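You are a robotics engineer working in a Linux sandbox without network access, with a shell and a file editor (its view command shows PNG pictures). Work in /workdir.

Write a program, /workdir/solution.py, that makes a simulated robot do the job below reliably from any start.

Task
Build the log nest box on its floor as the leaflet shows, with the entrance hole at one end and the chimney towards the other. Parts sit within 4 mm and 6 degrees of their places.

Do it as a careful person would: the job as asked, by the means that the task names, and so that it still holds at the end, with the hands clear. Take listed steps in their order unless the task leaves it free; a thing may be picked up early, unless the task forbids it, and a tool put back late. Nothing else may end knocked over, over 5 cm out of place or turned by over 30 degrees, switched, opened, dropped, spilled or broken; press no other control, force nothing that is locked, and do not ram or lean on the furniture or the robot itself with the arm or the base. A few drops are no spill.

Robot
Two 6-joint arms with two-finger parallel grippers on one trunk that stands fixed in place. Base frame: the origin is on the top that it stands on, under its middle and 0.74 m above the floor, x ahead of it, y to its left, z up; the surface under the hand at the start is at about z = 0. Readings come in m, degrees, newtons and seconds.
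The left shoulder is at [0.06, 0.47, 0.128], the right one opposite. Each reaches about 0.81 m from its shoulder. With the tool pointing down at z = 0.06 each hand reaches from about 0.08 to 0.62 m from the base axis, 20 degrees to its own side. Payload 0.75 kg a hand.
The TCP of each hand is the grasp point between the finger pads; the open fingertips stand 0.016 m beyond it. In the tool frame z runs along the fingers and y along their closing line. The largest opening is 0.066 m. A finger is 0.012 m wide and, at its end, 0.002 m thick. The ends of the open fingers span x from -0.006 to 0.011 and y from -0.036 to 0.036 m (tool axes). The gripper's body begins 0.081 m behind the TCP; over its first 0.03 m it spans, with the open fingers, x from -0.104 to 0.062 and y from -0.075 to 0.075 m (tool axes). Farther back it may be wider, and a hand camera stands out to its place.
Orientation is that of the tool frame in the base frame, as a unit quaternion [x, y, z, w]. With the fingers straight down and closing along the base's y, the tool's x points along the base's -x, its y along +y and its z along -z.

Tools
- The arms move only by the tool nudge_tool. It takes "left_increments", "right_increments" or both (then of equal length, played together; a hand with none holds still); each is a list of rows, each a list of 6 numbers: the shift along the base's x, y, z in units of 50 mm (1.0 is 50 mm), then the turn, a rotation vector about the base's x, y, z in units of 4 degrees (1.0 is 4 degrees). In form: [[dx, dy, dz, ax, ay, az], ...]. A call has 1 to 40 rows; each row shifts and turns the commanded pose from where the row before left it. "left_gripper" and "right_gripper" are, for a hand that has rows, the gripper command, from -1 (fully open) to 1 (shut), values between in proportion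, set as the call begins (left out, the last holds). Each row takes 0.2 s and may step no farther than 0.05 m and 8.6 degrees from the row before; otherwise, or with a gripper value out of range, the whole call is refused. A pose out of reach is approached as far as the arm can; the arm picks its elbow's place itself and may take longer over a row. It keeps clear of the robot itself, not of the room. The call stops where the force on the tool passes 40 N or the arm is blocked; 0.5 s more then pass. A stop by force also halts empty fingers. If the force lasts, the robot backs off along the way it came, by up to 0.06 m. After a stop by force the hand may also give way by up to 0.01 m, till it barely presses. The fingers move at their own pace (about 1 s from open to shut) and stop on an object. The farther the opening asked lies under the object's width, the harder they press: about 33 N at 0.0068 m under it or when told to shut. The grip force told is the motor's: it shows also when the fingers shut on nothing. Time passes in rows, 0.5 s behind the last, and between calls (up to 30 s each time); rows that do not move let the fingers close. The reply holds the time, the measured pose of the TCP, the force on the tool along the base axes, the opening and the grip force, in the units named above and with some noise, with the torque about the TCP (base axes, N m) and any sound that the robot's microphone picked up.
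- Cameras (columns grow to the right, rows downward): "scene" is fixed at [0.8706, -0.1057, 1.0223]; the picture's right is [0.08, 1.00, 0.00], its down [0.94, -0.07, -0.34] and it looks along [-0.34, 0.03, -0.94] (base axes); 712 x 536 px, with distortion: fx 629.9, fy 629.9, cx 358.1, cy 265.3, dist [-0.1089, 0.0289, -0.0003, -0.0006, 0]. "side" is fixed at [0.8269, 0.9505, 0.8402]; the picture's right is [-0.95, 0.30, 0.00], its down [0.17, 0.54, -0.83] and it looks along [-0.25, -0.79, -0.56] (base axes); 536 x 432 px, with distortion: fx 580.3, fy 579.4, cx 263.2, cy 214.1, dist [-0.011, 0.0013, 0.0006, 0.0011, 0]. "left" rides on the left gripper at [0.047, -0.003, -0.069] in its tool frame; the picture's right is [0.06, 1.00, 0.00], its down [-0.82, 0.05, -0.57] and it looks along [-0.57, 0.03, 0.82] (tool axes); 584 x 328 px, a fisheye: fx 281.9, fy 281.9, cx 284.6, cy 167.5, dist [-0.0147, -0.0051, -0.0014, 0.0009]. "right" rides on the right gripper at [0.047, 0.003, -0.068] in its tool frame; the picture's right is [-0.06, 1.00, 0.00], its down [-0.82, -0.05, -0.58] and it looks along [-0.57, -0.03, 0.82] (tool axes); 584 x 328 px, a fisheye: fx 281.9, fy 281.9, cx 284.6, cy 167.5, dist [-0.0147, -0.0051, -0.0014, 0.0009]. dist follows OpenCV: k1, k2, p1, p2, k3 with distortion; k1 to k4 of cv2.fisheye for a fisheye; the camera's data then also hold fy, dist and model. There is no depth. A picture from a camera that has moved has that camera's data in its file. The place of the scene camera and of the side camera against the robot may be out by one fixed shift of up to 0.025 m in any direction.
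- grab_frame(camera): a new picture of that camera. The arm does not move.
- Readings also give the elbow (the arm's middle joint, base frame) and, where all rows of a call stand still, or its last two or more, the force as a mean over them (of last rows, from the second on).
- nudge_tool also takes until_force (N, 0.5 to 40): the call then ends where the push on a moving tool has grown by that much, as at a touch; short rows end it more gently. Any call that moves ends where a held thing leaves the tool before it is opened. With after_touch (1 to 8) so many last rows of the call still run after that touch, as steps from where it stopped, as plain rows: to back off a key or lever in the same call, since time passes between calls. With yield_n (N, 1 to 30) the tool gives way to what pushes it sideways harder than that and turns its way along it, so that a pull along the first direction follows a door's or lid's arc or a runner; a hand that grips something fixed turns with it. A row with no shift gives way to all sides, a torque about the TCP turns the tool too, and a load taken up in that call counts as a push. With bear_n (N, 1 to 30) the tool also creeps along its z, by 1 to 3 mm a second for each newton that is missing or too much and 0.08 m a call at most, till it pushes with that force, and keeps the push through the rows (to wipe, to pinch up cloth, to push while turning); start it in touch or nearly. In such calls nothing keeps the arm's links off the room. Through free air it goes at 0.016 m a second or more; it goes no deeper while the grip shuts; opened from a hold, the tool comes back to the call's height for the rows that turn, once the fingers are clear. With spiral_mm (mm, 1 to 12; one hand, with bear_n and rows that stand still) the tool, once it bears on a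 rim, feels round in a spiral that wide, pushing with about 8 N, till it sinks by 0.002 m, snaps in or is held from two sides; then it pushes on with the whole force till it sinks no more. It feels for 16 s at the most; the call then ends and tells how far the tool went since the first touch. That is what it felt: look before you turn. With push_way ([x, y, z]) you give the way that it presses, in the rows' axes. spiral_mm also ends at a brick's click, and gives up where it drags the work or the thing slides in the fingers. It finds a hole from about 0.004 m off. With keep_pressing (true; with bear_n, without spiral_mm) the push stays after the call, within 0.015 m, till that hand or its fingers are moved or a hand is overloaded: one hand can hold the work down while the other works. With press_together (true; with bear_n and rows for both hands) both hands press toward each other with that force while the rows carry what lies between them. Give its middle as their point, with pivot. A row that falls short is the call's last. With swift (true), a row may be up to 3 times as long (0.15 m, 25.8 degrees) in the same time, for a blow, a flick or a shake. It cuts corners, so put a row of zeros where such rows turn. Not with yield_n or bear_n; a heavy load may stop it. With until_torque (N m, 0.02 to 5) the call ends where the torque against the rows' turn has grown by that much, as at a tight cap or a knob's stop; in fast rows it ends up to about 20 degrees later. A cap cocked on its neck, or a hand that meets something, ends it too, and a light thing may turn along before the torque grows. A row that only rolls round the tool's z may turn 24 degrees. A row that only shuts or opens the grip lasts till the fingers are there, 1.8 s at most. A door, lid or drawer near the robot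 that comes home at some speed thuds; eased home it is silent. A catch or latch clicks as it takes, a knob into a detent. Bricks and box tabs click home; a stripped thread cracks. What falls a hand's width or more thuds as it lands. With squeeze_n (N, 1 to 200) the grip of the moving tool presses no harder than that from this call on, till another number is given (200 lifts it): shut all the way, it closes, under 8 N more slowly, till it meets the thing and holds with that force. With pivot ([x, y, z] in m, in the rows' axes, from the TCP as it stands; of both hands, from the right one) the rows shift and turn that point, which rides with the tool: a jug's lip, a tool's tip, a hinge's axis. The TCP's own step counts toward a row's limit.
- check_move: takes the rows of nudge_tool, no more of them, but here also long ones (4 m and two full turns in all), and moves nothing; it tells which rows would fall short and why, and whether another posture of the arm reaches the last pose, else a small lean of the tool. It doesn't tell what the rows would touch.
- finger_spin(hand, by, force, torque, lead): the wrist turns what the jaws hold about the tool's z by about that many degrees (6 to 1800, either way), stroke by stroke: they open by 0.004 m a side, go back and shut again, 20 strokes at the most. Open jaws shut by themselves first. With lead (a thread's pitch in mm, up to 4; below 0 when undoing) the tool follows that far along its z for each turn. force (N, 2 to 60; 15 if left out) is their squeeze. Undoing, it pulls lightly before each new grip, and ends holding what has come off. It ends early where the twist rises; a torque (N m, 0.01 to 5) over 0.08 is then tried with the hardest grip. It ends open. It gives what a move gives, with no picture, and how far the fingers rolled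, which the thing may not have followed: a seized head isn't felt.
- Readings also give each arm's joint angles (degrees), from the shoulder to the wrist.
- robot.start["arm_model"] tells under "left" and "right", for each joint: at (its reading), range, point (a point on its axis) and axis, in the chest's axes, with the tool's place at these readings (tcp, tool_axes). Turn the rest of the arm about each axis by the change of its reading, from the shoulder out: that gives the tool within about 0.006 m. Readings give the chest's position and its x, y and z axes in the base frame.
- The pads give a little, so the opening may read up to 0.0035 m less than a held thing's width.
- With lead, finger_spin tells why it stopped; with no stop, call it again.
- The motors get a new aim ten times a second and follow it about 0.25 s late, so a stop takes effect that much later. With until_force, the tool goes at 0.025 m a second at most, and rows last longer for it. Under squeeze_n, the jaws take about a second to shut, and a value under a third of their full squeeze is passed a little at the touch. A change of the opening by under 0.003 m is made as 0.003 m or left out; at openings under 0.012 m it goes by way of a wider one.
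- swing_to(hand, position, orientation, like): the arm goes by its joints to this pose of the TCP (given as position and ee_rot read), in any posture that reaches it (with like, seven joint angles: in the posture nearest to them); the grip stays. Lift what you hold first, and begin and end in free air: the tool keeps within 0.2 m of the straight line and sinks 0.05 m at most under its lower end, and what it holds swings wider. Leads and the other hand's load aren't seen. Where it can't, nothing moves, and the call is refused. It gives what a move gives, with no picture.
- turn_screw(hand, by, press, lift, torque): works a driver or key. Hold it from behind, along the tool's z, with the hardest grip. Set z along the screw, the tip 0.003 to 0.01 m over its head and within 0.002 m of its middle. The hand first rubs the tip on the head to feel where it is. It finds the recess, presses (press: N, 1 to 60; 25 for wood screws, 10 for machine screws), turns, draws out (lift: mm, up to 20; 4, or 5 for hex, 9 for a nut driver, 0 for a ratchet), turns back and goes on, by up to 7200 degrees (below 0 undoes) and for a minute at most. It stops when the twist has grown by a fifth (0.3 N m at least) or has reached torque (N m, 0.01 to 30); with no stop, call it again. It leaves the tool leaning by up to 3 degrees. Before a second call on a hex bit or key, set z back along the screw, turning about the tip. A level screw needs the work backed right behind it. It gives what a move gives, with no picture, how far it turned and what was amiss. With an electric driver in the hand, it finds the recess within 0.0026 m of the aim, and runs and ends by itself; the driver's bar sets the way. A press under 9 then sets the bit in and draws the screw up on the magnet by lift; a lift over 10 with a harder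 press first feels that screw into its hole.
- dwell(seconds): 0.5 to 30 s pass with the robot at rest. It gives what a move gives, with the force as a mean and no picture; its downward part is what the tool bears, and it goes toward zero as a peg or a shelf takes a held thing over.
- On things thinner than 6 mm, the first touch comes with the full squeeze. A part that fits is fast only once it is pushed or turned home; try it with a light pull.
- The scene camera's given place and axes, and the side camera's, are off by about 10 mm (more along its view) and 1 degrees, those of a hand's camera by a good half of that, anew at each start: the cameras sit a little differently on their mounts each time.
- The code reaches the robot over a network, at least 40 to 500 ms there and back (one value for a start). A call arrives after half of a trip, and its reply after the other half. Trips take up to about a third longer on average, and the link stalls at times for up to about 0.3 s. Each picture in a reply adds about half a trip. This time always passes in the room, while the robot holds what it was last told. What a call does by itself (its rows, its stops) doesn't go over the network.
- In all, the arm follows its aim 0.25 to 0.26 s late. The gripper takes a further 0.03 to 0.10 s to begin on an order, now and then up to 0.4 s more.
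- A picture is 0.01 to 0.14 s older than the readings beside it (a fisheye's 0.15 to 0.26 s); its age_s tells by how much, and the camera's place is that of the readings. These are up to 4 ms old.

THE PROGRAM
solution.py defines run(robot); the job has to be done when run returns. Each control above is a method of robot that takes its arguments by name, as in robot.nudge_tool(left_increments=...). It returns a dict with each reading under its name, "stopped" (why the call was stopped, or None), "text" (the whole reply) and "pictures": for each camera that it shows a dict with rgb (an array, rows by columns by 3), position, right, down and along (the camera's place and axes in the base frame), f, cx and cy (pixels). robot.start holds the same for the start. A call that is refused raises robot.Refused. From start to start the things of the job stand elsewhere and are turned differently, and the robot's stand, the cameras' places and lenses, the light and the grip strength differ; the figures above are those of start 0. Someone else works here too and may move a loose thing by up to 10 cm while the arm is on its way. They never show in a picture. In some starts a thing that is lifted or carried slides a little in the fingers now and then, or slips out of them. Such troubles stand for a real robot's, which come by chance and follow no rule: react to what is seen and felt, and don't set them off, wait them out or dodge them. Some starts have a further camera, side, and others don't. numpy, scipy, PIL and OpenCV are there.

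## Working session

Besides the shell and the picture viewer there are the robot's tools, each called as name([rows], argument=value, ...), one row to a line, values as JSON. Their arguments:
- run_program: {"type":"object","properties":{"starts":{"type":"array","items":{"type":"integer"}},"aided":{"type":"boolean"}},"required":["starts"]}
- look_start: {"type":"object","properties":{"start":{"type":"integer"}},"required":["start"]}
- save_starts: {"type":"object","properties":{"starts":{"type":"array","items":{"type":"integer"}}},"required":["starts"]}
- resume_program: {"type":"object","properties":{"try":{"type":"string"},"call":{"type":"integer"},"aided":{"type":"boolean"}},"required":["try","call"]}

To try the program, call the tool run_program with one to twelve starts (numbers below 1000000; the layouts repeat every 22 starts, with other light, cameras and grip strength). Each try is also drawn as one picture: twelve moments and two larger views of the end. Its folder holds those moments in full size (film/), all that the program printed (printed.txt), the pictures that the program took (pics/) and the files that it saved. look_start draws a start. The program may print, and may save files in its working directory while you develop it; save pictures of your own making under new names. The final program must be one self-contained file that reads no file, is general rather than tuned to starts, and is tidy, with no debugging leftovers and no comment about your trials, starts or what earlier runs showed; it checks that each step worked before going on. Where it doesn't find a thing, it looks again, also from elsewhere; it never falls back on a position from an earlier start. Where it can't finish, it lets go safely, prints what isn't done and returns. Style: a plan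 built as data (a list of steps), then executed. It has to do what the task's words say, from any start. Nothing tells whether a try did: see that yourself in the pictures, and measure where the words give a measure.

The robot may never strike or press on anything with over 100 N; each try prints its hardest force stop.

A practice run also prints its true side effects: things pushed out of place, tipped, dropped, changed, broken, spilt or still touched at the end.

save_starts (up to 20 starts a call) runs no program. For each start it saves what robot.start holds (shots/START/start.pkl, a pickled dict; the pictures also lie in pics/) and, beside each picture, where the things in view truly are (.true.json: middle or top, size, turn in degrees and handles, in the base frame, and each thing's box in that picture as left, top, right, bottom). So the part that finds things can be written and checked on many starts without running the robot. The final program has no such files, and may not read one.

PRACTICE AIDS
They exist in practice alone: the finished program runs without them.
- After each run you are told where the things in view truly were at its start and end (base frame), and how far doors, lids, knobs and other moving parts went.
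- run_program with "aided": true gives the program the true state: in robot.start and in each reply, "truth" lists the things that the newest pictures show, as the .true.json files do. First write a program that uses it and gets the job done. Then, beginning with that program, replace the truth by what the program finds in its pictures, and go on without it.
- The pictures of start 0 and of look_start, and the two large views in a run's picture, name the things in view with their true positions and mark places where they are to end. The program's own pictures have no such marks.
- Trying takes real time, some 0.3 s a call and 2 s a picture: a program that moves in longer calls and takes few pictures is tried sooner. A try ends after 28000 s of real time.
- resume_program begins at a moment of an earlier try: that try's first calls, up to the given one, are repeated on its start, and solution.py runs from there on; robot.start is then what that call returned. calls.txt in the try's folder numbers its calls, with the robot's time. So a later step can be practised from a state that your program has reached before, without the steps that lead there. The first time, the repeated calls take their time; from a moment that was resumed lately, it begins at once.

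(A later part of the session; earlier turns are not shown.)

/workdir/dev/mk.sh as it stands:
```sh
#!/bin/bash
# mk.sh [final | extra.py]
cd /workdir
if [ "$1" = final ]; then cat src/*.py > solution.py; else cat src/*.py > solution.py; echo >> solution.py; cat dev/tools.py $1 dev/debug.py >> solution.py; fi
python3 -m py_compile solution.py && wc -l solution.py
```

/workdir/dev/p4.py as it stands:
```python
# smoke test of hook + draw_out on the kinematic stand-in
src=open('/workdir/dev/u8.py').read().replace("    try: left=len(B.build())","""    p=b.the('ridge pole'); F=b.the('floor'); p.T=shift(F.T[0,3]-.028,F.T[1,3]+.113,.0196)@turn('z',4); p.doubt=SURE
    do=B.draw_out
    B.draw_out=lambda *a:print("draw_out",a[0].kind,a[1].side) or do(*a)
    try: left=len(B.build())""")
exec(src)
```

```bash
cd /workdir; cat src/f_bench.py
```

```text
# ---------------------------------------------------------------- the bench: what lies where, and free ways through it

STOCK = {"board": 1, "floor": 1, "roof": 1, "log": 12, "leaflet": 1,
         "plain gable": 1, "entrance gable": 1, "ridge pole": 1, "chimney": 1}
OTHER_GABLE = {"plain gable": "entrance gable", "entrance gable": "plain gable"}
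TABLE = Thing("table", np.eye(4))
STEEP, SHALLOW = (45, 60, 75), (15, 30, 45)
SURE = spread((1, 1, 0.3), (0.15, 0.15, 0.5))
SEATED, JUST_LET_GO, ROUGHLY = spread((0.45, 0.45, 0.2), (0.15, 0.15, 0.3)), spread(2, 2), spread(3, 3)


class Bench:
    def __init__(self, robot):
        self.robot = robot
        self.arms = left, right = Arm(robot, "left"), Arm(robot, "right")
        left.other, right.other = right, left
        self.things, self.built, self.missing = [], {}, dict(STOCK)
        self.covered, self.suspects, self.failures = set(), set(), []
        self.cameras = [camera for camera in ("scene", "side") if camera in robot.start["pictures"]]
        self.evidence, self.hunted = {"gable": 0, "roof": 0}, False
        self.balance, self.fixed, self.overview, self.close_up = {}, {}, None, None

    def the(self, kind):
        return next((thing for thing in self.things if thing.kind == kind), None)

    def holder(self, thing):
        return next((arm for arm in self.arms if arm.load is thing), None)

    def besides(self, *these):
        return [thing for thing in self.things if thing not in these]

    def lying(self, *but):
        return [thing for thing in self.besides(*but) if not self.holder(thing)]

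    def loose(self):
        return [thing for thing in self.lying(*self.built) if thing.kind not in FIXTURES]

    def nearest_first(self, point):
        return sorted(self.arms, key=lambda arm: np.linalg.norm(arm.shoulder - point))

    # -- pictures

    def grab(self, camera):
        return self.robot.grab_frame(camera=camera)["pictures"][camera]

    def fixed_view(self, camera):
        picture = self.grab(camera)
        if camera not in self.balance:
            self.balance[camera] = white_balance(picture["rgb"])
        view = View(picture, self.balance[camera])
        view.screens = [part for arm in self.arms for part in arm.body() + [Thing("base", pose(arm.shoulder))]]
        if camera in self.fixed:
            view.T = self.fixed[camera]
        elif self.things:
            tie = Tie(view, view.T, spread(25, 1.2))
            search([view], self.things, view, tie.doubt, 20000)
            fit([view], self.things, [tie], (6, 4, 3, 2, 2))
            self.fixed[camera] = view.T
        return view

    def box_view(self):
        """The box from above, which shows best how its parts stand over one another."""
        view = self.fixed_view("scene")
        view.subjects, view.weight = [*self.built, *(arm.load for arm in self.arms if arm.load)], 2.5
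        return view

    def hand_view(self, arm, picture, q):
        arm.note(camera_pose(picture) @ inverse(arm.read_mount), q)
        view = View(picture, self.balance[arm.side])
        view.T = arm.tool() @ arm.mount
        view.riding, view.screens = gripper(inverse(arm.mount), arm.width)[:2], arm.other.body()
        return view

    def look(self, *arms):
        """Takes a picture with each of these hands and fits all poses to them. Tells how each thing is borne out."""
        views, floor = {arm: self.hand_view(arm, self.grab(arm.side), arm.q) for arm in arms}, self.the("floor")
        at_the_box = self.built and any(np.linalg.norm((arm.tool() - floor.T)[:2, 3]) < 0.12 for arm in arms)
        support = self.adjust(views, self.box_view() if at_the_box else None)
        if any(support[thing].doubtful and support[thing].expected > 30 for thing in self.loose() + [floor]):
            self.glance()
        return support

    def tie(self, thing, views=(), slack=0):
        """A held thing is tied to its hand's camera, a built one to the part below, and any other to where it lay."""
        arm, base = self.holder(thing), self.built.get(thing)
        if arm in views:
            tool = arm.tool()
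            A = carried(thing.T[:3, 3] - apply(tool, PINCH))
            doubt = A @ spread((2, 0.4, 2), (2, 3, 0.8), tool[:3, :3]) @ A.T
            return Tie(thing, inverse(arm.mount) @ arm.grip, doubt * (1 + 8 * slack), views[arm])
        if base:
            return Tie(thing, inverse(base.T) @ thing.T, thing.doubt + slack * spread(4, 3), base)
        return Tie(thing, thing.T, (spread(3, 2) if arm else thing.doubt) + slack * spread((8, 8, 0), (0, 0, 5)))

    def adjust(self, views, from_above=None):
        pictures, before = list(views.values()), {thing: thing.T for thing in self.things}
        ties = {thing: self.tie(thing, views) for thing in self.things}
        for upset in False, True:
            for thing, T in before.items():
                thing.T = T
            for arm, view in views.items():
                view.T = arm.tool() @ arm.mount
                ties[view] = Tie(view, view.T, arm.camera_doubt())
                if upset or np.trace(ties[view].doubt[3:, 3:]) > (1.5 * DEG) ** 2:
                    search([view], self.lying(), view, ties[view].doubt, 20000)
                    if arm.load:
                        arm.load.T = view.T @ ties[arm.load].offset
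            support = fit(pictures, self.things, list(ties.values()), (9, 5, 3, 2, 2))
            if all(support[view].expected < 60 or support[view].share > 0.4 for view in pictures) or upset:
                break
            for arm in views:
                arm.forget(0, 4)
        if from_above and not any(support[thing].poor for thing in from_above.subjects if thing not in self.covered):
            ties[from_above] = Tie(from_above, from_above.T, spread(3, 0.2))
            fit(pictures + [from_above], self.things, list(ties.values()), (4, 3, 2, 2))
        for thing in self.things:
            if (support[thing].poor if thing in self.built else support[thing].doubtful) and thing not in self.covered:
                support[thing] = self.recapture(pictures, self.tie(thing, views, 1), 4000) or support[thing]
        self.take_in(views, support, before)
        return support

    def recapture(self, pictures, tie, count):
        """Searches as far as its tie allows for a thing with all that is built on it. Gives its support if found."""
        group = [tie.item]
        for thing, base in self.built.items():
            group += [thing] * (base in group)
        before, ties = [thing.T for thing in group], [tie] + [self.tie(thing) for thing in group[1:]]
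        search(pictures, self.things, tie.item, tie.doubt, count, group[1:])
        support = fit(pictures, self.things, ties, (6, 4, 2, 2), group)[tie.item]
        pinned_down = support.found >= 20 and np.trace(support.doubt[:3, :3]) < (3 * MM) ** 2
        mistaken = tie.item in self.loose() and overlaps(tie.item, self.besides(tie.item))
        if support.good and support.share > 0.55 and pinned_down and not mistaken:
            return support
        for thing, T in zip(group, before):
            thing.T = T
        return None

    def take_in(self, views, support, before):
        """Keeps what a fit has borne out, and undoes the rest."""
        for arm, view in views.items():
            if not support[view].poor:
                arm.learn(view.T, support[view].doubt)
            if arm.load and support[arm.load].good:
                arm.grip = arm.mount @ inverse(view.T) @ arm.load.T
        box_seen = any(support[thing].good for thing in self.built)
        for thing in self.things:
            arm, seated = self.holder(thing), self.built.get(thing)
            if arm:
                thing.T = arm.tool() @ arm.grip
            elif support[thing].good and seated:
                thing.doubt = SEATED
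                self.suspects.discard(thing)
            elif support[thing].good:
                self.settle(thing, support[thing].doubt)
            elif not (box_seen and thing in self.built):
                thing.T = before[thing]
            if seated and support[thing].poor and support[thing].expected > 40:
                self.suspects.add(thing)
            if support[thing].good and not (arm and thing.kind == "roof"):
                self.tell_apart(thing, list(views.values()))
            if support[thing].good and arm and thing.kind in ("log", "ridge pole"):
                self.check_hold(arm, list(views.values()))
            if support[thing].found >= 40 and thing.kind == "ridge pole" and thing in self.loose():
                self.check_roll(thing, list(views.values()))
        self.close_up = next(iter(views.values()))

    def tell_apart(self, thing, views):
        """Gathers evidence on which gable has the entrance, or at which end of the roof its peg stands."""
        matter = thing.kind.split()[-1]
        if self.evidence.get(matter, np.inf) < 2.5:
            rival = (replace(thing, T=thing.T @ turn("z", 180)) if matter == "roof"
                     else replace(thing, kind=OTHER_GABLE[thing.kind]))
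            evidence = self.evidence[matter] + preference(views, self.besides(thing), thing, rival)
            if matter == "roof":
                evidence += sum(peg_shows(view, thing) - peg_shows(view, rival) for view in views)
            self.evidence[matter] = abs(evidence)
            if evidence < 0:
                thing.T = rival.T
            if evidence < 0 and matter == "gable":
                self.missing.update({kind: self.missing[other] for kind, other in OTHER_GABLE.items()})
                for gable in self.things:
                    gable.kind = OTHER_GABLE.get(gable.kind, gable.kind)

    def check_hold(self, arm, views):
        """Notices by its notches or collars that a bar has come to lie on its side between the pads."""
        rolled = replace(arm.load, T=arm.load.T @ TIPPED)
        if preference(views, self.besides(arm.load), rolled, arm.load) > 0.17:
            arm.load.T, arm.grip = rolled.T, arm.grip @ TIPPED

    def check_roll(self, pole, views):
        """Takes a lying ridge pole to lie flat, unless outline and colours together show its collars on edge."""
        known, spot, shares = self.besides(pole), pose(pole.middle) @ turn("z", heading(pole.T)), {}

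        def best_with(roll):
            reaches = {replace(pole, T=spot @ roll): reach for reach in (0.5, 6)}
            shares.update({each: refine(views, known, each, self.the("board"), reaches[each]) for each in reaches})
            return max(reaches, key=shares.get)

        flat, tipped = map(best_with, ROLLS[pole.kind])
        seen = tipped if 2 * (shares[tipped] - shares[flat]) + preference(views, known, tipped, flat) > 0.33 else flat
        rolled, as_low = abs(seen.T[:3, 2] @ pole.T[:3, 2]) < 0.5, abs(seen.middle[2] - pole.middle[2]) < 6 * MM
        if rolled and as_low and shares[seen] > 0.65:
            pole.T = seen.T

    def settle(self, thing, doubt):
        """Takes a thing that lies level to rest exactly so."""
        resting = Thing(thing.kind, levelled(thing.T))
        level = lay(resting, self.the("board"))
        metres, degrees = distance(resting.T, thing.T)
        if level and metres < 2 * MM and degrees < 2.5:
            thing.T, thing.doubt = resting.T, SURE + doubt * np.outer(*[(1, 1, 0, 0, 0, 1)] * 2)
        else:
            thing.doubt = spread(1, 0.7) + doubt

    # -- finding what is missing

    def unbuild(self, thing):
        below = self.built.pop(thing, None)
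        self.built = {other: below if base is thing else base for other, base in self.built.items()}

    def lose(self, thing):
        self.things.remove(thing)
        self.unbuild(thing)
        self.missing[thing.kind] += 1
        self.hunted = False

    def distrust(self, *things):
        """Marks things as roughly placed, so that they get a close look."""
        for thing in things:
            thing.doubt = thing.doubt + ROUGHLY

    def place_anew(self, thing, found):
        thing.T, thing.doubt = found.T, found.doubt
        if thing.kind == "roof":
            self.evidence["roof"] = 0

    def seek(self, view, kinds=STOCK, any_way_up=True):
        for kind in filter(self.missing.get, kinds):
            for found in find(view, self.things, kind, self.missing[kind], self.the("board"), any_way_up):
                self.things.append(found)
                self.place_anew(found, found)
                self.missing[kind] -= 1

    def glance(self, camera="scene"):
        """Checks with a fixed camera that the things still lie where they did, and looks for those that don't."""
        view = self.overview = self.fixed_view(camera)
        before = {thing: thing.T for thing in self.things}
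        ties = [Tie(view, view.T, spread(3, 0.2))] + [Tie(thing, thing.T, spread(1.5, 1)) for thing in self.things]
        support = fit([view], self.things, ties, (3, 2))
        self.fixed[camera] = view.T
        for thing, T in before.items():
            thing.T = T
        floor, shoved = self.the("floor"), spread((45, 45, 0.01), (0.01, 0.01, 12))
        if support[floor].poor and self.recapture([view], Tie(floor, floor.T, shoved), 30000):
            floor.doubt = spread((10, 10, 0.3), (0.15, 0.15, 5))
        suspects = [thing for thing in self.loose() if support[thing].doubtful]
        while suspects:
            known, thing = self.besides(*suspects), suspects.pop()
            self.distrust(thing)
            for found in find(view, known, thing.kind, 1, self.the("board"), least=0.45):
                self.place_anew(thing, found)
        self.seek(view)

    def peer(self, point, far=0.24):
        """Looks at a point from above with the nearest free hand that can."""
        for arm in self.nearest_first(point):
            postures = [] if arm.load else list(self.viewpoints(arm, point, (far, far + 0.08), STEEP, 50 * MM))
            if postures:
                steepest = min(postures, key=lambda q: arm.strain(q) + 2 * (arm.tool(q) @ arm.mount)[2, 2])
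                self.travel(arm, steepest, FULL_WIDTH)
                return self.look(arm)
        return None

    def examine(self, thing):
        """Settles from the latest pictures how a thing lies, be it flat or aslant. Tells whether it is there at all."""
        views, known = [self.overview, self.close_up], self.besides(thing)
        flat = [replace(thing, T=levelled(thing.T) @ roll) for roll in ROLLS.get(thing.kind, [UPRIGHT])]
        tried = [(refine(views[1:], known, variant, self.the("board")), variant) for variant in flat]
        if max(share for share, _ in tried) < 0.8:
            tried += fallen(views, known, thing.kind, self.the("board"), thing.middle, 0.1)
        for found in likeliest(views[1:], known, tried):
            thing.T = min((found.T @ twin for twin in HALF_TURNS), key=lambda T: distance(T, thing.T)[1])
            self.settle(thing, spread(1, 1))
            if thing.kind == "ridge pole":
                self.check_roll(thing, views[1:])
            return True
        return False

    def inspect(self):
        """Takes a close look at each top part that seems to have left the box, and at each roughly placed thing."""
        hidden = self.covered if self.the("roof") else self.suspects
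        for thing in [thing for thing in self.built if thing in self.suspects - hidden]:
            if all(self.peer(thing.middle, far) and thing in self.suspects for far in (0.2, 0.3)):
                self.lose(thing)
        self.suspects.clear()
        for thing in self.loose() + [self.the("floor")]:
            if thing.doubt[0, 0] > 0.7 * ROUGHLY[0, 0]:
                if self.peer(thing.middle) and thing.kind != "floor" and not self.examine(thing):
                    self.lose(thing)
                thing.doubt = np.minimum(thing.doubt, 0.6 * ROUGHLY)

    def hunt(self):
        """Looks for what is missing with the fixed cameras, and then with the hands' from all over the table."""
        for arm in self.arms:
            self.park(arm)
        for camera in self.cameras:
            if any(self.missing.values()):
                self.glance(camera)
                self.inspect()
        for x, y in itertools.product((0, 0.2, -0.2), (0, 0.3, -0.3, 0.55, -0.55)):
            if any(self.missing.values()) and self.peer(apply(self.the("board").T, np.array([x, y, 0])), 0.3):
                self.seek(self.close_up)
                self.inspect()
        self.hunted = True

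    def first_sight(self, camera):
        """Finds the things with a fixed camera, whose height and tilt are fitted to their known sizes."""
        view = self.overview = self.fixed_view(camera)
        self.seek(view, ("board", "floor", "roof", "log"), False)
        if self.things:
            ties = [Tie(view, view.T, spread(20, 1.2))] + [Tie(thing, thing.T, thing.doubt) for thing in self.things]
            fit([view], self.things, ties, (6, 4, 3, 2, 2))
        self.fixed[camera] = view.T
        self.seek(view, ("leaflet", "log", "ridge pole", "chimney"), False)
        self.seek(view)
        for thing in self.things:
            thing.doubt = np.minimum(thing.doubt, ROUGHLY)

    def calibrate(self, arm):
        """Looks over the arm's side of the board from several postures, to learn where camera and tool truly are."""
        board, floor = self.the("board"), self.the("floor")
        ends = [apply(board.T, np.array([0, y, BOARD_TOP])) for y in (-0.33, 0.33)]
        end = min(ends, key=lambda point: np.linalg.norm(point - arm.shoulder))
        shots, postures = [], []
        for share, opening in (0.35, 66), (0, 40), (0.4, 24), (0.8, 66), (1, 44):
            free = self.viewpoints(arm, floor.middle + share * (end - floor.middle), (0.3, 0.38), STEEP, 70 * MM)
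            if postures:
                free = sorted(free, key=lambda q: arm.strain(q) - np.minimum(np.abs(q - postures), 0.8).sum(1).min())
            else:
                free = sorted(free, key=lambda q: arm.strain(q) + 3 * (arm.tool(q) @ arm.mount)[2, 2])
            for q in free[:1]:
                self.travel(arm, q, opening * MM)
                shots.append((self.grab(arm.side), arm.width))
                postures.append(arm.q)
        balances = [white_balance(picture["rgb"]) for picture, _ in shots]
        self.balance[arm.side] = np.median(balances, axis=0)
        mounts = [inverse(arm.frames(q)[-1]) @ camera_pose(picture) for (picture, _), q in zip(shots, postures)]
        arm.read_mount = moved(mounts[0], np.mean([gap(mount, mounts[0]) for mount in mounts], axis=0))
        views = [(View(picture, self.balance[arm.side]), width) for picture, width in shots]
        arm.mount = find_mount(views, arm.read_mount)
        for (picture, arm.width), q in zip(shots, postures):
            self.adjust({arm: self.hand_view(arm, picture, q)})

    # -- free postures and ways

    def room(self, arm, q, opening=None, most=40 * MM):
        """The room that arm and load have in that posture: from the things, and from the other arm, which gets more."""
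        body, load = arm.body(q, opening), arm.cargo(q)
        from_things = min(clearance(body[:3] + load, self.lying() + [TABLE], most),
                          3 * clearance(body[3:], self.lying(), most / 3))
        from_arm = clearance(body + load, arm.other.body() + arm.other.cargo(), most + 10 * MM)
        return np.array([from_things, max(from_arm - 10 * MM, from_arm / 2)])

    def headroom(self, T, opening):
        """How far the fingers stay above the board and the table, up to a few millimetres."""
        return clearance(gripper(T, opening)[:2], [self.the("board"), TABLE], 3 * MM)

    def viewpoints(self, arm, point, distances, elevations, room):
        """Free postures in which the hand's camera sees a point beside the fingertips."""
        away = point - arm.shoulder
        bearing = np.arctan2(away[1], away[0]) / DEG
        for azimuth, elevation, far, flip in itertools.product((-70, -35, 0, 35, 70), elevations, distances, (0, 180)):
            sight = tool_pose(*point, bearing + azimuth, 90 - elevation) @ shift(z=-far) @ turn("z", flip)
            q = arm.joints_for(sight @ turn("y", 18) @ pose(-arm.mount[:3, 3]))
            if arm.strain(q) < 1.5 and self.room(arm, q, FULL_WIDTH, room).min() > room - MM:
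                yield q

    def way(self, arm, goal, opening):
        """Postures that lead to the goal: up by the shoulder, across and down, if need be after backing out."""
        opening, usual = max(opening or 0, arm.width), np.array([6, 9]) * MM

        def clear(a, b, need):
            count = 2 + int(np.abs(b - a) @ (0.6, 0.6, 0.4, 0.2, 0.2, 0.12) / (20 * MM))
            return all((self.room(arm, q, opening, np.max(need) + MM) >= need).all() for q in np.linspace(a, b, count))

        def exits(q):
            room, back = self.room(arm, q, opening, 12 * MM), arm.joints_for(arm.tool(q) @ shift(z=-80 * MM))
            need = np.where(room > 0, usual * room / (12 * MM), -1)
            return [(q, need)] + ([(back, usual)] if arm.strain(back) < np.inf and clear(q, back, need) else [])

        if self.room(arm, goal, opening).min() <= 0:
            return None
        for margin, *ends in itertools.product((20 * MM, 12 * MM), exits(arm.q), exits(goal)):
            for level in 0, 0.08, 0.11, 0.14, 0.18, 0.22, 0.27, 0.33, 0.40, 0.47:
                tops = [arm.lifted(q, level) for q, _ in ends]
                if clear(*tops, margin) and all(clear(q, top, need) for (q, need), top in zip(ends, tops)):
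                    way = [arm.q, ends[0][0], *tops, ends[1][0], goal]
                    return [q for last, q in zip(way, way[1:]) if q is not last]
        return None

    def travel(self, arm, goal, opening=None, make_room=True):
        if opening is not None and opening < arm.width and self.room(arm, goal)[0] < 12 * MM:
            arm.set_opening(opening)
        make_room = make_room and not arm.other.load
        way = None if make_room and self.apart(arm, goal) < 35 * MM else self.way(arm, goal, opening)
        if way is None and make_room:
            self.park(arm.other, False)
            way = self.way(arm, goal, opening)
        if way is None and not np.array_equal(goal, self.parked(arm)):
            self.park(arm, False)
            way = self.way(arm, goal, opening)
        if way is None:
            raise Trouble(f"the {arm.side} arm finds no free way")
        arm.move(*way, opening=opening)

    @staticmethod
    def apart(arm, q):
        """How near the arm and its load come to the other arm and its load in that posture, or a little below it."""
        others = arm.other.body() + arm.other.cargo()
        postures = q, arm.raised(q, -50 * MM)
        return min(clearance(arm.body(posture) + arm.cargo(posture), others) for posture in postures)

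    @staticmethod
    def parked(arm):
        outward = np.sign(arm.shoulder[1]) * 40
        return arm.inverse_kinematics(shift(*arm.shoulder[:2]) @ turn("z", outward) @ tool_pose(0.31, 0, 0.28, lean=10))

    def park(self, arm, make_room=True):
        if np.abs(arm.q - self.parked(arm)).max() > 3 * DEG:
            self.travel(arm, self.parked(arm), make_room=make_room)

    def survey(self):
        for arm in self.arms:
            arm.move(arm.raised(arm.q, 80 * MM), self.parked(arm), opening=FULL_WIDTH)
        for camera in self.cameras:
            if not (self.the("board") and self.the("floor")):
                self.first_sight(camera)
        if not (self.the("board") and self.the("floor")):
            raise Trouble("the board with the floor on it is not to be seen")
        for arm in self.arms:
            self.calibrate(arm)
            self.park(arm)
```

```bash
cd /workdir; cat src/h_job.py
```

```text
# ---------------------------------------------------------------- the plan, as the leaflet shows it

@dataclass(eq=False)
class Step:
    """One part, its pose on the floor (x along the sills, towards the chimney) and the stage that it rests on."""
    stage: int
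    kind: str
    place: np.ndarray
    on: int


SILL, COURSE, WALL = 18 * MM, 12 * MM, 56 * MM
EAVES = SILL + 6 * COURSE
ACROSS = turn("z", 90)

FOUNDATION = Step(1, "floor", np.eye(4), 0)
PLAN = [
    *(Step(1 + n, "log", shift(z=SILL + n * COURSE) @ turn("z", 90 * (n % 2)) @ shift(y=side * WALL), n)
      for n in range(1, 7) for side in (1, -1)),
    Step(8, "entrance gable", shift(-WALL, 0, EAVES) @ ACROSS, 7),
    Step(8, "plain gable", shift(WALL, 0, EAVES) @ ACROSS, 7),
    Step(9, "ridge pole", shift(z=EAVES + 67.5 * MM), 8),
    Step(10, "roof", shift(z=EAVES + 15.3 * MM), 8),
    Step(11, "chimney", shift(40.2 * MM, 0, EAVES + 126.6 * MM), 10),
]

# Where a part meets the parts below.
JOINTS = np.array([(-WALL, 0, 0), (WALL, 0, 0)])

# How high over its seat a part waits, and at what height it is sure to have engaged (mm).
DESCENTS = {"log": (13, 0), "plain gable": (14, 0), "entrance gable": (14, 0),
            "ridge pole": (22, 9), "roof": (22, 0), "chimney": (24, 11)}

# A part that lands on a rim is rubbed round through these shifts.
RUB = [shift()] + [shift(*turn("z", degrees)[:2, 0] * radius * MM)
                   for radius, step in ((1.7, 60), (3.1, 36)) for degrees in range(0, 360, step)]

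# A part that keeps catching at one end is aimed, try by try, so many mm towards that end and degrees about the other.
DODGES = (1.6, 0), (1.6, 0.7), (1.6, -0.7), (3, 0), (-1.6, 0), (0, 0)

MOST_SETBACKS = 16


def misfit(thing, seat):
    """How far a part is off its seat at each of its two joints: along, across and upwards."""
    joints = JOINTS * (0.2 if thing.kind == "chimney" else 1)
    return (apply(inverse(seat) @ nearest_twin(thing, seat), joints) - joints) * (1, 1, np.sign(seat[2, 2]))


def high_end(thing, seat):
    """The end at which a part is caught, 1 or -1 along its seat, or 0 if it lies about level."""
    rise, = np.diff(misfit(thing, seat)[:, 2])
    return np.sign(rise) * (abs(rise) > 7 * MM)


def underside(thing, T):
    return T[:3, 3] + (0, 0, thing.shape.low[2])


def squared(grip, grasp):
    """A thing's pose in the tool's frame once the pads have turned it parallel to themselves and centred it."""
    spot, normal = apply(grip @ grasp.squared, PINCH), (grip @ grasp.squared)[:3, 1]
    turned = moved(pose(spot), [0, 0, 0, *np.cross(normal, (0, 1, 0))]) @ pose(-spot) @ grip
    return shift(y=-spot[1]) @ turned


# ---------------------------------------------------------------- carrying it out

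class Builder:
    def __init__(self, robot):
        self.bench = Bench(robot)
        self.done, self.tries = {}, collections.Counter()
        self.snags, self.fumbled = collections.defaultdict(list), None

    def prepare(self):
        """Finds everything, and settles which way round the box goes: the chimney towards the arm that fetches it."""
        bench = self.bench
        bench.survey()
        floor = bench.the("floor")
        shoulder = bench.nearest_first((bench.the("chimney") or floor).middle)[0].shoulder
        floor.T = max(twins("floor", floor.T), key=lambda T: T[:3, 0] @ (shoulder - floor.middle))
        bench.built[floor] = None
        self.done[FOUNDATION] = floor

    def seat(self, step):
        """Where a part belongs on those below as they truly lie, drawn a little towards its place on the floor."""
        floor, pull, joints = self.bench.the("floor"), 0.4 * MM, []
        bearers = [old for old in self.done if old.stage == step.on]
        for joint in apply(step.place, JOINTS):
            below = min(bearers, key=lambda old: np.linalg.norm(old.place[:3, 3] - joint))
            actual = apply(nearest_twin(self.done[below], floor.T @ below.place) @ inverse(below.place), joint)
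            joints.append(actual + np.clip(apply(floor.T, joint) - actual, -pull, pull))
        T = floor.T @ step.place
        skew = np.cross(T[:3, 0], unit(joints[1] - joints[0]))
        return moved(pose(np.mean(joints, axis=0), T[:3, :3]), [0, 0, 0, *skew])

    def places(self, step):
        return twins(step.kind, self.seat(step))

    def aim(self, step, thing):
        """The seat as the part is turned, or a pose a little beside it once the part has caught at one end."""
        place, snags = min(self.places(step), key=lambda T: distance(T, thing.T)[1]), self.snags[step]
        if not snags:
            return place
        end, (along, degrees) = np.sign(place[:3, 0] @ snags[-1]), DODGES[(len(snags) - 1) % len(DODGES)]
        return place @ shift(-end * WALL) @ turn("z", degrees) @ shift(end * (WALL + along * MM))

    def sits(self, step, thing):
        """Whether the right part is down in its seat."""
        seat = self.seat(step)
        off = misfit(thing, seat)
        return (thing.kind == step.kind and np.linalg.norm(off[:, :2].mean(0)) < (3 + 0.2 * self.tries[step]) * MM
                and np.abs(off[:, 2]).max() < 3.5 * MM and distance(nearest_twin(thing, seat), seat)[1] < 5)

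    def offset(self, step, thing):
        """How far a part stands beside its place on the floor, in that place's axes, and the place."""
        place = min(twins(step.kind, self.bench.the("floor").T @ step.place), key=lambda T: distance(T, thing.T)[1])
        return misfit(thing, place)[:, :2].mean(0), place

    def level(self, step, thing):
        """Takes a seated part to lie level at the height of its place."""
        floor = self.bench.the("floor")
        on_floor = levelled(inverse(floor.T) @ nearest_twin(thing, floor.T @ step.place))
        thing.T = floor.T @ shift(z=step.place[2, 3] - on_floor[2, 3]) @ on_floor

    # -- handling one part

    def watch(self, arm, q, subjects):
        """Sends the other hand to where it best sees the load in that posture, the subjects below it and the floor."""
        bench, watcher, floor = self.bench, arm.other, self.bench.the("floor")
        load, = arm.cargo(q)
        things = bench.lying() + [load]
        working = [part for height in (0, 70 * MM) for part in arm.body(arm.raised(q, height))] + [load]
        view = copy.copy(bench.close_up)
        view.riding, view.screens = gripper(inverse(watcher.mount), FULL_WIDTH)[:2], arm.body(q)
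        prior = np.linalg.inv(spread(3, 2))

        def blur(posture):
            if clearance(watcher.body(posture, FULL_WIDTH), working, 50 * MM) < 49 * MM:
                return np.inf
            view.T = watcher.tool(posture) @ watcher.mount
            line = view.outline(things, 8, list(dict.fromkeys([load, floor, *subjects])))
            J = np.hstack([line.pull, np.cross(line.point - load.T[:3, 3], line.pull)])
            parts = (J[np.isin(line.owner, list(map(things.index, group)))] for group in ([load], subjects, [floor]))
            doubt = sum(share * np.linalg.inv(part.T @ part + prior) for share, part in zip((1, 1, 0.5), parts))
            return np.sqrt(np.diag(doubt) @ SEATING ** -2) + 0.1 * watcher.strain(posture)

        options = [posture for point in (load.middle, (load.middle + floor.middle) / 2)
                   for posture in bench.viewpoints(watcher, point, (0.17, 0.23, 0.3, 0.38), SHALLOW, 30 * MM)]
        best = min(options, key=blur, default=None)
        if best is None or blur(best) == np.inf:
            bench.park(watcher)
            return []
        if blur(watcher.q) > 1.15 * blur(best):
            if bench.apart(watcher, best) < 35 * MM:
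                bench.travel(arm, arm.raised(q, 60 * MM))
            bench.travel(watcher, best, FULL_WIDTH)
        return [watcher]

    def approach(self, arm, thing, grasp, opening):
        """Brings the fingers to a thing, be it lying or held by the other hand."""
        bench, giver = self.bench, self.bench.holder(thing)
        eyes = [arm] + [giver] * bool(giver)
        bench.failures.append((thing, arm, grasp))
        bench.travel(arm, arm.raised(arm.posture(thing.T @ grasp.T), 55 * MM), opening)
        if abs(arm.width - opening) > 4 * MM:
            arm.set_opening(opening)
        start = thing.T
        for _ in range(5):
            support = bench.look(*eyes)[thing]
            unseen = support.poor if giver else support.doubtful
            if unseen and thing.T is start and thing in bench.loose():
                bench.lose(thing)
            if unseen or np.greater(distance(thing.T, start), (15 * MM, 20)).any():
                raise Trouble(f"the {thing.kind} is not where it was")
            T = thing.T @ grasp.T
            if not giver and Router(bench, thing).squeeze(arm, thing.T, grasp.T, opening) == np.inf:
                raise Trouble(f"the way to the {thing.kind} is no longer free")
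            if arm.poise(T, apply(T, PINCH), TAKING, 26 * MM) < 5 * MM:
                break
        for _ in range(3):
            if abs(arm.tool()[2, 3] - T[2, 3]) > 1.5 * MM:
                arm.descend(T, apply(T, PINCH), TAKING, 0.3)
        if arm.tool()[2, 3] - T[2, 3] > 4 * MM:
            raise Trouble(f"the fingers met something on their way to the {thing.kind}")

    def draw_out(self, thing, arm, touch, way):
        """Hooks the shut fingertips behind a thing that lies too near the box to be gripped, and slides it away."""
        self.approach(arm, thing, touch, 0)
        T = DIP @ thing.T @ touch.T
        arm.descend(T, apply(T, PINCH), TAKING, 0.15)
        arm.move(arm.posture(way @ T), pace=0.15, touching=True)
        thing.T = way @ thing.T
        self.bench.distrust(thing)
        arm.move(arm.raised(arm.q, 60 * MM), pace=0.5)
        self.bench.park(arm)

    def take(self, arm, thing, grasp, opening):
        bench, giver = self.bench, self.bench.holder(thing)
        self.approach(arm, thing, grasp, opening)
        arm.set_opening(0)
        if not -5 * MM < arm.width - grasp.thickness < 7 * MM:
            arm.set_opening(opening)
            raise Trouble(f"the fingers missed the {thing.kind}")
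        if giver:
            giver.set_opening(min(giver.thickness + 20 * MM, FULL_WIDTH))
            giver.load = None
        arm.load, arm.grip, arm.thickness = thing, inverse(arm.tool()) @ thing.T, grasp.thickness
        if arm.width < grasp.thickness:
            arm.grip = squared(arm.grip, grasp)
        bench.unbuild(thing)
        bench.failures.pop()
        self.fumbled = None
        if giver:
            giver.move(giver.withdrawn(55 * MM), pace=0.5)
            bench.park(giver, False)
        else:
            arm.move(arm.raised(arm.q, 50 * MM), pace=0.5)
        self.check_load(arm)

    def check_load(self, arm, *watchers):
        grip = arm.grip
        if arm.has_lost_load() or self.bench.look(arm, *watchers)[arm.load].poor or distance(arm.grip, grip)[1] > 45:
            raise Trouble(f"the {arm.load.kind} is no longer held as it was")

    def let_go(self, arm):
        """Opens the hand and lifts it clear."""
        arm.load.doubt = JUST_LET_GO
        arm.load = None
        arm.set_opening(min(arm.thickness + 10 * MM, FULL_WIDTH))
        arm.move(arm.withdrawn(55 * MM), pace=0.5)

    def lower(self, arm, T, tolerance=SEATING, bearing=False):
        """Lowers the load until its underside bears lightly at that pose."""
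        arm.descend(shift(z=-1.5 * MM) @ T @ inverse(arm.grip), underside(arm.load, T), tolerance, 0.15, bearing)

    def rub(self, arm, T):
        """Rubs the load round on a rim, or only presses one that is caught at one end. Tells whether it sinks."""
        rim = arm.load.T[2, 3]
        for aside in RUB[:1] if high_end(arm.load, T) else RUB:
            self.lower(arm, aside @ T, RUBBING, True)
            if arm.load.T[2, 3] < rim - 2.7 * MM or arm.has_lost_load():
                return True
        return False

    def bring_down(self, arm, place, engaged, watchers):
        """Lowers the load to where it engages, and from there into its seat. Tells whether it is seen to be down."""
        def is_down(T, tolerance):
            self.check_load(arm, *watchers)
            return misfit(arm.load, T)[:, 2].max() < tolerance * MM

        goal = shift(z=engaged) @ place
        self.lower(arm, goal)
        if not (is_down(goal, 3.5) or self.rub(arm, goal) and is_down(goal, 3.5)):
            return False
        if engaged:
            self.lower(arm, shift(*(arm.load.T - place)[:2, 3]) @ place, bearing=True)
        return not engaged or is_down(place, 6.5)

    def centre(self, arm, step, watchers):
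        """Pushes a seated load, within the play of the joints below it, towards its place on the floor."""
        for attempt in range(3):
            off, place = self.offset(step, arm.load)
            if np.linalg.norm(off) < (2 if step.kind == "chimney" else 1.2) * MM:
                break
            beyond = np.clip(-0.5 * attempt * off, -2 * MM, 2 * MM)
            self.lower(arm, place @ shift(*beyond, MM * np.sign(place[2, 2])), RUBBING, True)
            self.check_load(arm, *watchers)

    def set_in(self, arm, step, place):
        """Sets the arm's load in its seat, and lets go once it is seen to be down."""
        bench, thing = self.bench, arm.load
        hover, engaged = np.array(DESCENTS[thing.kind]) * MM
        q = arm.posture(place @ inverse(arm.grip))
        below = [part for old, part in self.done.items() if old.stage >= step.on - 1 or step.kind == "roof"]
        watchers = self.watch(arm, arm.raised(q, hover), below)
        bench.travel(arm, arm.raised(q, hover + 25 * MM), make_room=not watchers)
        for _ in range(4):
            for _ in range(5):
                self.check_load(arm, *watchers)
                place = self.aim(step, thing)
                if arm.poise(place @ inverse(arm.grip), underside(thing, place), SEATING, hover) < 3 * MM:
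                    break
            if thing.kind != step.kind:
                raise Trouble("this is the other gable")
            if self.bring_down(arm, place, engaged, watchers):
                self.centre(arm, step, watchers)
                bench.built[thing] = next(part for old, part in self.done.items() if old.stage == step.on)
                self.done[step] = thing
                self.let_go(arm)
                bench.look(arm, *watchers)
                astray = np.linalg.norm(self.offset(step, thing)[0]) > 2.6 * MM
                if astray and self.tries[step] < 3 and step.kind != "chimney":
                    del self.done[step]
                return
            if high_end(thing, place):
                self.snags[step].append(high_end(thing, place) * place[:3, 0])
            arm.move(arm.raised(arm.q, hover), pace=0.3)
        raise Trouble(f"the {thing.kind} does not go down into its place")

    def put_down(self, arm, away_from=None, places=()):
        """Lays the arm's load on a free spot of the board."""
        bench = self.bench
        at = Router(bench, arm.load, places).spot(arm, away_from)
        if at is None:
            raise Trouble(f"there is no room to put the {arm.load.kind} down")
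        bench.travel(arm, arm.raised(arm.posture(at @ inverse(arm.grip)), 55 * MM))
        bench.look(arm)
        if distance(arm.load.T, at)[1] > 12:
            dangling = replace(arm.load)
            lay(dangling, bench.the("board"))
            at = dangling.T
        at = shift(z=max(0, 1.5 * MM - bench.headroom(at @ inverse(arm.grip), arm.thickness))) @ at
        arm.poise(at @ inverse(arm.grip), at[:3, 3], TAKING, 12 * MM)
        self.lower(arm, at)
        self.let_go(arm)
        bench.look(arm)

    def pick(self, router, choice):
        arm, grasp = choice
        self.take(arm, router.thing, grasp, router.opening(arm, grasp)[1])
        return arm

    def clear_away(self, thing):
        router = Router(self.bench, thing)
        choice, origin = router.any_grasp(), thing.middle
        if choice:
            return self.put_down(self.pick(router, choice), origin)
        hook = router.hook()
        if hook is None:
            self.bench.distrust(thing)
            raise Trouble(f"the {thing.kind} is in the way and cannot be taken")
        return self.draw_out(thing, *hook)

    # -- one step of the plan

    def fetch(self, step, parts):
        """Takes up one of the parts, or else moves it or a thing that hinders. Tells which arm holds the part."""
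        bench, places = self.bench, self.places(step)
        routers = [Router(bench, thing, places) for thing in parts]
        if routers[0].place_is_open():
            for routes in (Router.direct, Router.relay), (Router.any_grasp,):
                for router, route in itertools.product(routers, routes):
                    choice = route(router)
                    if choice:
                        return self.pick(router, choice)
        for means, thing in itertools.product((Router.any_grasp, Router.hook), parts):
            ends = [Thing(thing.kind, T) for T in (thing.T, places[0])]
            near = sorted(bench.loose(), key=lambda other: min(clearance([other], [end], 0.2) for end in ends))
            for other in near[:6]:
                router = Router(bench, thing, places, other)
                if router.place_is_open() and means(router) and (other is thing or Router(bench, other).any_grasp()):
                    return self.clear_away(other)
        bench.distrust(*bench.loose())
        raise Trouble(f"no {step.kind} can be brought to its place")

    def deliver(self, step, arm):
        """Gets a held part into its seat: at once, by way of the other hand, or else puts it down to take it anew."""
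        bench = self.bench
        for _ in range(3):
            router, taker = Router(bench, arm.load, self.places(step)), arm.other
            cost, place = router.ends(arm, inverse(arm.grip), arm.thickness)
            grasp = None if cost < 6 else router.taker(arm, inverse(arm.grip), arm.thickness, min(cost, 12))[1]
            at = grasp and router.meeting(arm, grasp)
            if at is None:
                break
            bench.park(taker)
            bench.travel(arm, arm.posture(at @ inverse(arm.grip)))
            self.check_load(arm)
            self.take(taker, arm.load, grasp, grasp.thickness + 24 * MM)
            arm = taker
        if cost < 12:
            self.set_in(arm, step, place)
        else:
            self.put_down(arm, places=self.places(step))

    def strays(self):
        """The things on the box that have no business there, uppermost first."""
        bench, floor = self.bench, self.bench.the("floor")
        over_floor = [thing for thing in bench.loose()
                      if (np.abs(apply(inverse(floor.T) @ thing.T, thing.shape.skin)[:, :2]).max(1) < 88 * MM).any()]
        struck_off = [thing for thing in bench.built if thing not in self.done.values()]
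        return sorted(over_floor, key=lambda thing: -thing.middle[2]) + struck_off[::-1]

    def carry_out(self, step):
        """Makes one move towards the step. Parts nearest to the box go first, while its walls are low."""
        bench, strays = self.bench, self.strays()
        arm = next((arm for arm in bench.arms if arm.load), None)
        if arm and (strays or arm.load.kind != step.kind):
            return self.put_down(arm)
        if len(strays) > 1 or strays and strays[0].kind != step.kind:
            return self.clear_away(strays[0])
        if not arm:
            parts = strays or [thing for thing in bench.loose() if thing.kind == step.kind]
            if not parts:
                return bench.hunt()
            box = bench.the("floor").middle
            arm = self.fetch(step, sorted(parts, key=lambda thing: np.linalg.norm(thing.middle - box)))
        if arm:
            self.deliver(step, arm)

    # -- the whole job

    def review(self):
        """Looks over the bench, and strikes off each top part that is not in its seat. Tells which steps are left."""
        bench, top = self.bench, max(step.stage for step in self.done)
        bench.covered = {thing for step, thing in self.done.items() if FOUNDATION.stage < step.stage < top}
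        bench.glance()
        bench.inspect()
        if any(bench.missing.values()) and not bench.hunted:
            bench.hunt()
        for step, thing in list(self.done.items())[1:]:
            if thing in bench.built and (step.stage < top or self.sits(step, thing)):
                self.level(step, thing)
            else:
                del self.done[step]
        if max(step.stage for step in self.done) < top:
            return self.review()
        return [step for step in PLAN if step not in self.done]

    def recover(self):
        """After a mishap: notes what was dropped, gets the hands clear, and puts down an ill-held or stubborn load."""
        bench = self.bench
        for arm in sorted(bench.arms, key=lambda arm: arm.load is not None):
            if arm.has_lost_load():
                bench.lose(arm.load)
                arm.load = None
            if not arm.load and arm.width < 32 * MM:
                arm.set_opening(max(arm.width + 10 * MM, 25 * MM))
            if bench.room(arm, arm.q).min() < 20 * MM:
                arm.move(arm.raised(arm.q, 50 * MM) if arm.load else arm.withdrawn(55 * MM), pace=0.4)
        for arm in bench.arms:
            if not arm.load:
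                bench.park(arm, False)
        for arm in bench.arms:
            load = arm.load
            if load and (bench.look(arm)[load].poor or load is self.fumbled):
                self.put_down(arm)
                bench.distrust(load)
            self.fumbled = arm.load or self.fumbled

    def build(self):
        """Works through the plan until it is done or one step has failed too often. Tells which steps are left."""
        left, troubled = list(PLAN), False
        while left and self.tries[left[0]] < MOST_SETBACKS:
            step = None
            try:
                if troubled:
                    self.recover()
                if not self.done:
                    self.prepare()
                left, troubled = self.review(), False
                for step in left[:1]:
                    self.tries[step] += 1
                    self.carry_out(step)
            except Exception as trouble:
                print(f"Stage {left[0].stage}: {trouble}.")
                self.tries[left[0]] += step is None
                troubled = True
        return left

    def finish(self):
        """Lays down whatever is still held, and takes both hands clear of the work."""
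        for attempt in range(3):
            try:
                if attempt:
                    self.recover()
                for arm in self.bench.arms:
                    if arm.load:
                        self.put_down(arm)
                for arm in self.bench.arms:
                    self.bench.park(arm)
                return
            except Exception as trouble:
                print(f"While clearing up: {trouble}.")


def run(robot):
    builder = Builder(robot)
    left = builder.build()
    builder.finish()
    for step in left:
        print(f"Not done: the {step.kind} of stage {step.stage}.")
    if not left:
        in_sight = [step for step in PLAN if step.kind != "ridge pole"]
        worst = max(np.linalg.norm(builder.offset(step, builder.done[step])[0]) for step in in_sight)
        print(f"The nest box is built. No part is seen more than {worst / MM:.1f} mm beside its place.")
```

```bash
cd /workdir; export OMP_NUM_THREADS=1; bash dev/mk.sh; (FROM=9 timeout 500 python3 dev/p4.py 9 2>&1 | tail -15) & (timeout 500 python3 dev/u8.py 15 2>&1 | tail -15); wait; cat dev/wrap_roll.py
```

```text
2555 solution.py
draw_out ridge pole left
9 False [] 8.6s 10 31
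9 True ['Lrid(412,92) o-24 l40 c0 w40', 'gap19', '>Rrid(331,-65) o12 l-30 c0 w40', 'NEAR14'] 5.5s 31 87
10 True ['Lroo(422,259) o-13 l30 c0 w52', 'gap12', '>Rroo(329,0) o13 l-50 c0 w52'] 5.2s 52 150
11 True ['Lchi(642,340) o0 l0 c50 w49'] 2.9s 64 177
9 left 0 {'pick': 3, 'hand': 2, 'near14': 1} cpu 36 sim 177
3 True ['Rlog(640,-70) o-16 l32 c-21 w33'] 1.4s 46 95
4 True ['Rlog(398,-274) o-16 l10 c-12 w39'] 2.4s 56 115
4 True ['Rlog(455,-295) o0 l0 c0 w46'] 1.6s 66 130
5 True ['Rlog(572,-268) o0 l0 c0 w46'] 1.8s 77 153
5 True ['Rlog(572,-321) o0 l-20 c0 w46'] 1.8s 88 174
6 True ['Llog(662,127) o32 l-45 c-24 w33'] 3.2s 99 196
6 True ['Rlog(572,-374) o0 l0 c0 w46'] 1.8s 110 219
7 True ['Rlog(572,-427) o0 l0 c0 w46'] 1.8s 121 241
7 True ['Rlog(572,-480) o0 l-20 c0 w46'] 1.8s 132 265
8 True ['Lent(585,130) o0 l-60 c0 w46'] 2.5s 143 283
8 True ['Rpla(350,-295) o0 l0 c0 w46'] 1.7s 154 301
9 True ['Lrid(430,122) o24 l-50 c0 w40', 'gap20', '>Rrid(333,-65) o-12 l20 c0 w40'] 6.3s 175 355
10 True ['Lroo(421,262) o-13 l50 c0 w52', 'gap13', '>Rroo(330,-60) o13 l-20 c0 w52', 'NEAR14'] 6.6s 198 427
11 True ['Lchi(584,339) o0 l0 c50 w49'] 2.6s 210 453
15 left 0 {'pick': 17, 'hand': 2, 'near14': 1} cpu 58 sim 453

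_check = Bench.check_roll
def _check1(self, pole, views):
    T = pole.T; known = self.besides(pole); spot = pose(pole.middle) @ turn("z", heading(pole.T))
    v = [replace(pole, T=spot @ r) for r in ROLLS[pole.kind]]
    s = [refine(views, known, x, self.the('board')) for x in v]; p = preference(views, known, v[1], v[0]); _check(self, pole, views)
    log('ROLL', 'flat' if abs(T[2, 2]) > .7 else 'tipped', 'f %.2f t %.2f pref %.2f' % (*s, p), 'down %.2f' % views[0].T[2, 2], 'FLIP' * (pole.T is not T))
    if pole.T is not T: _print('roll flipped to', 'flat' if abs(pole.T[2, 2]) > .7 else 'tipped', 'call', SPY.n)
Bench.check_roll = _check1
```

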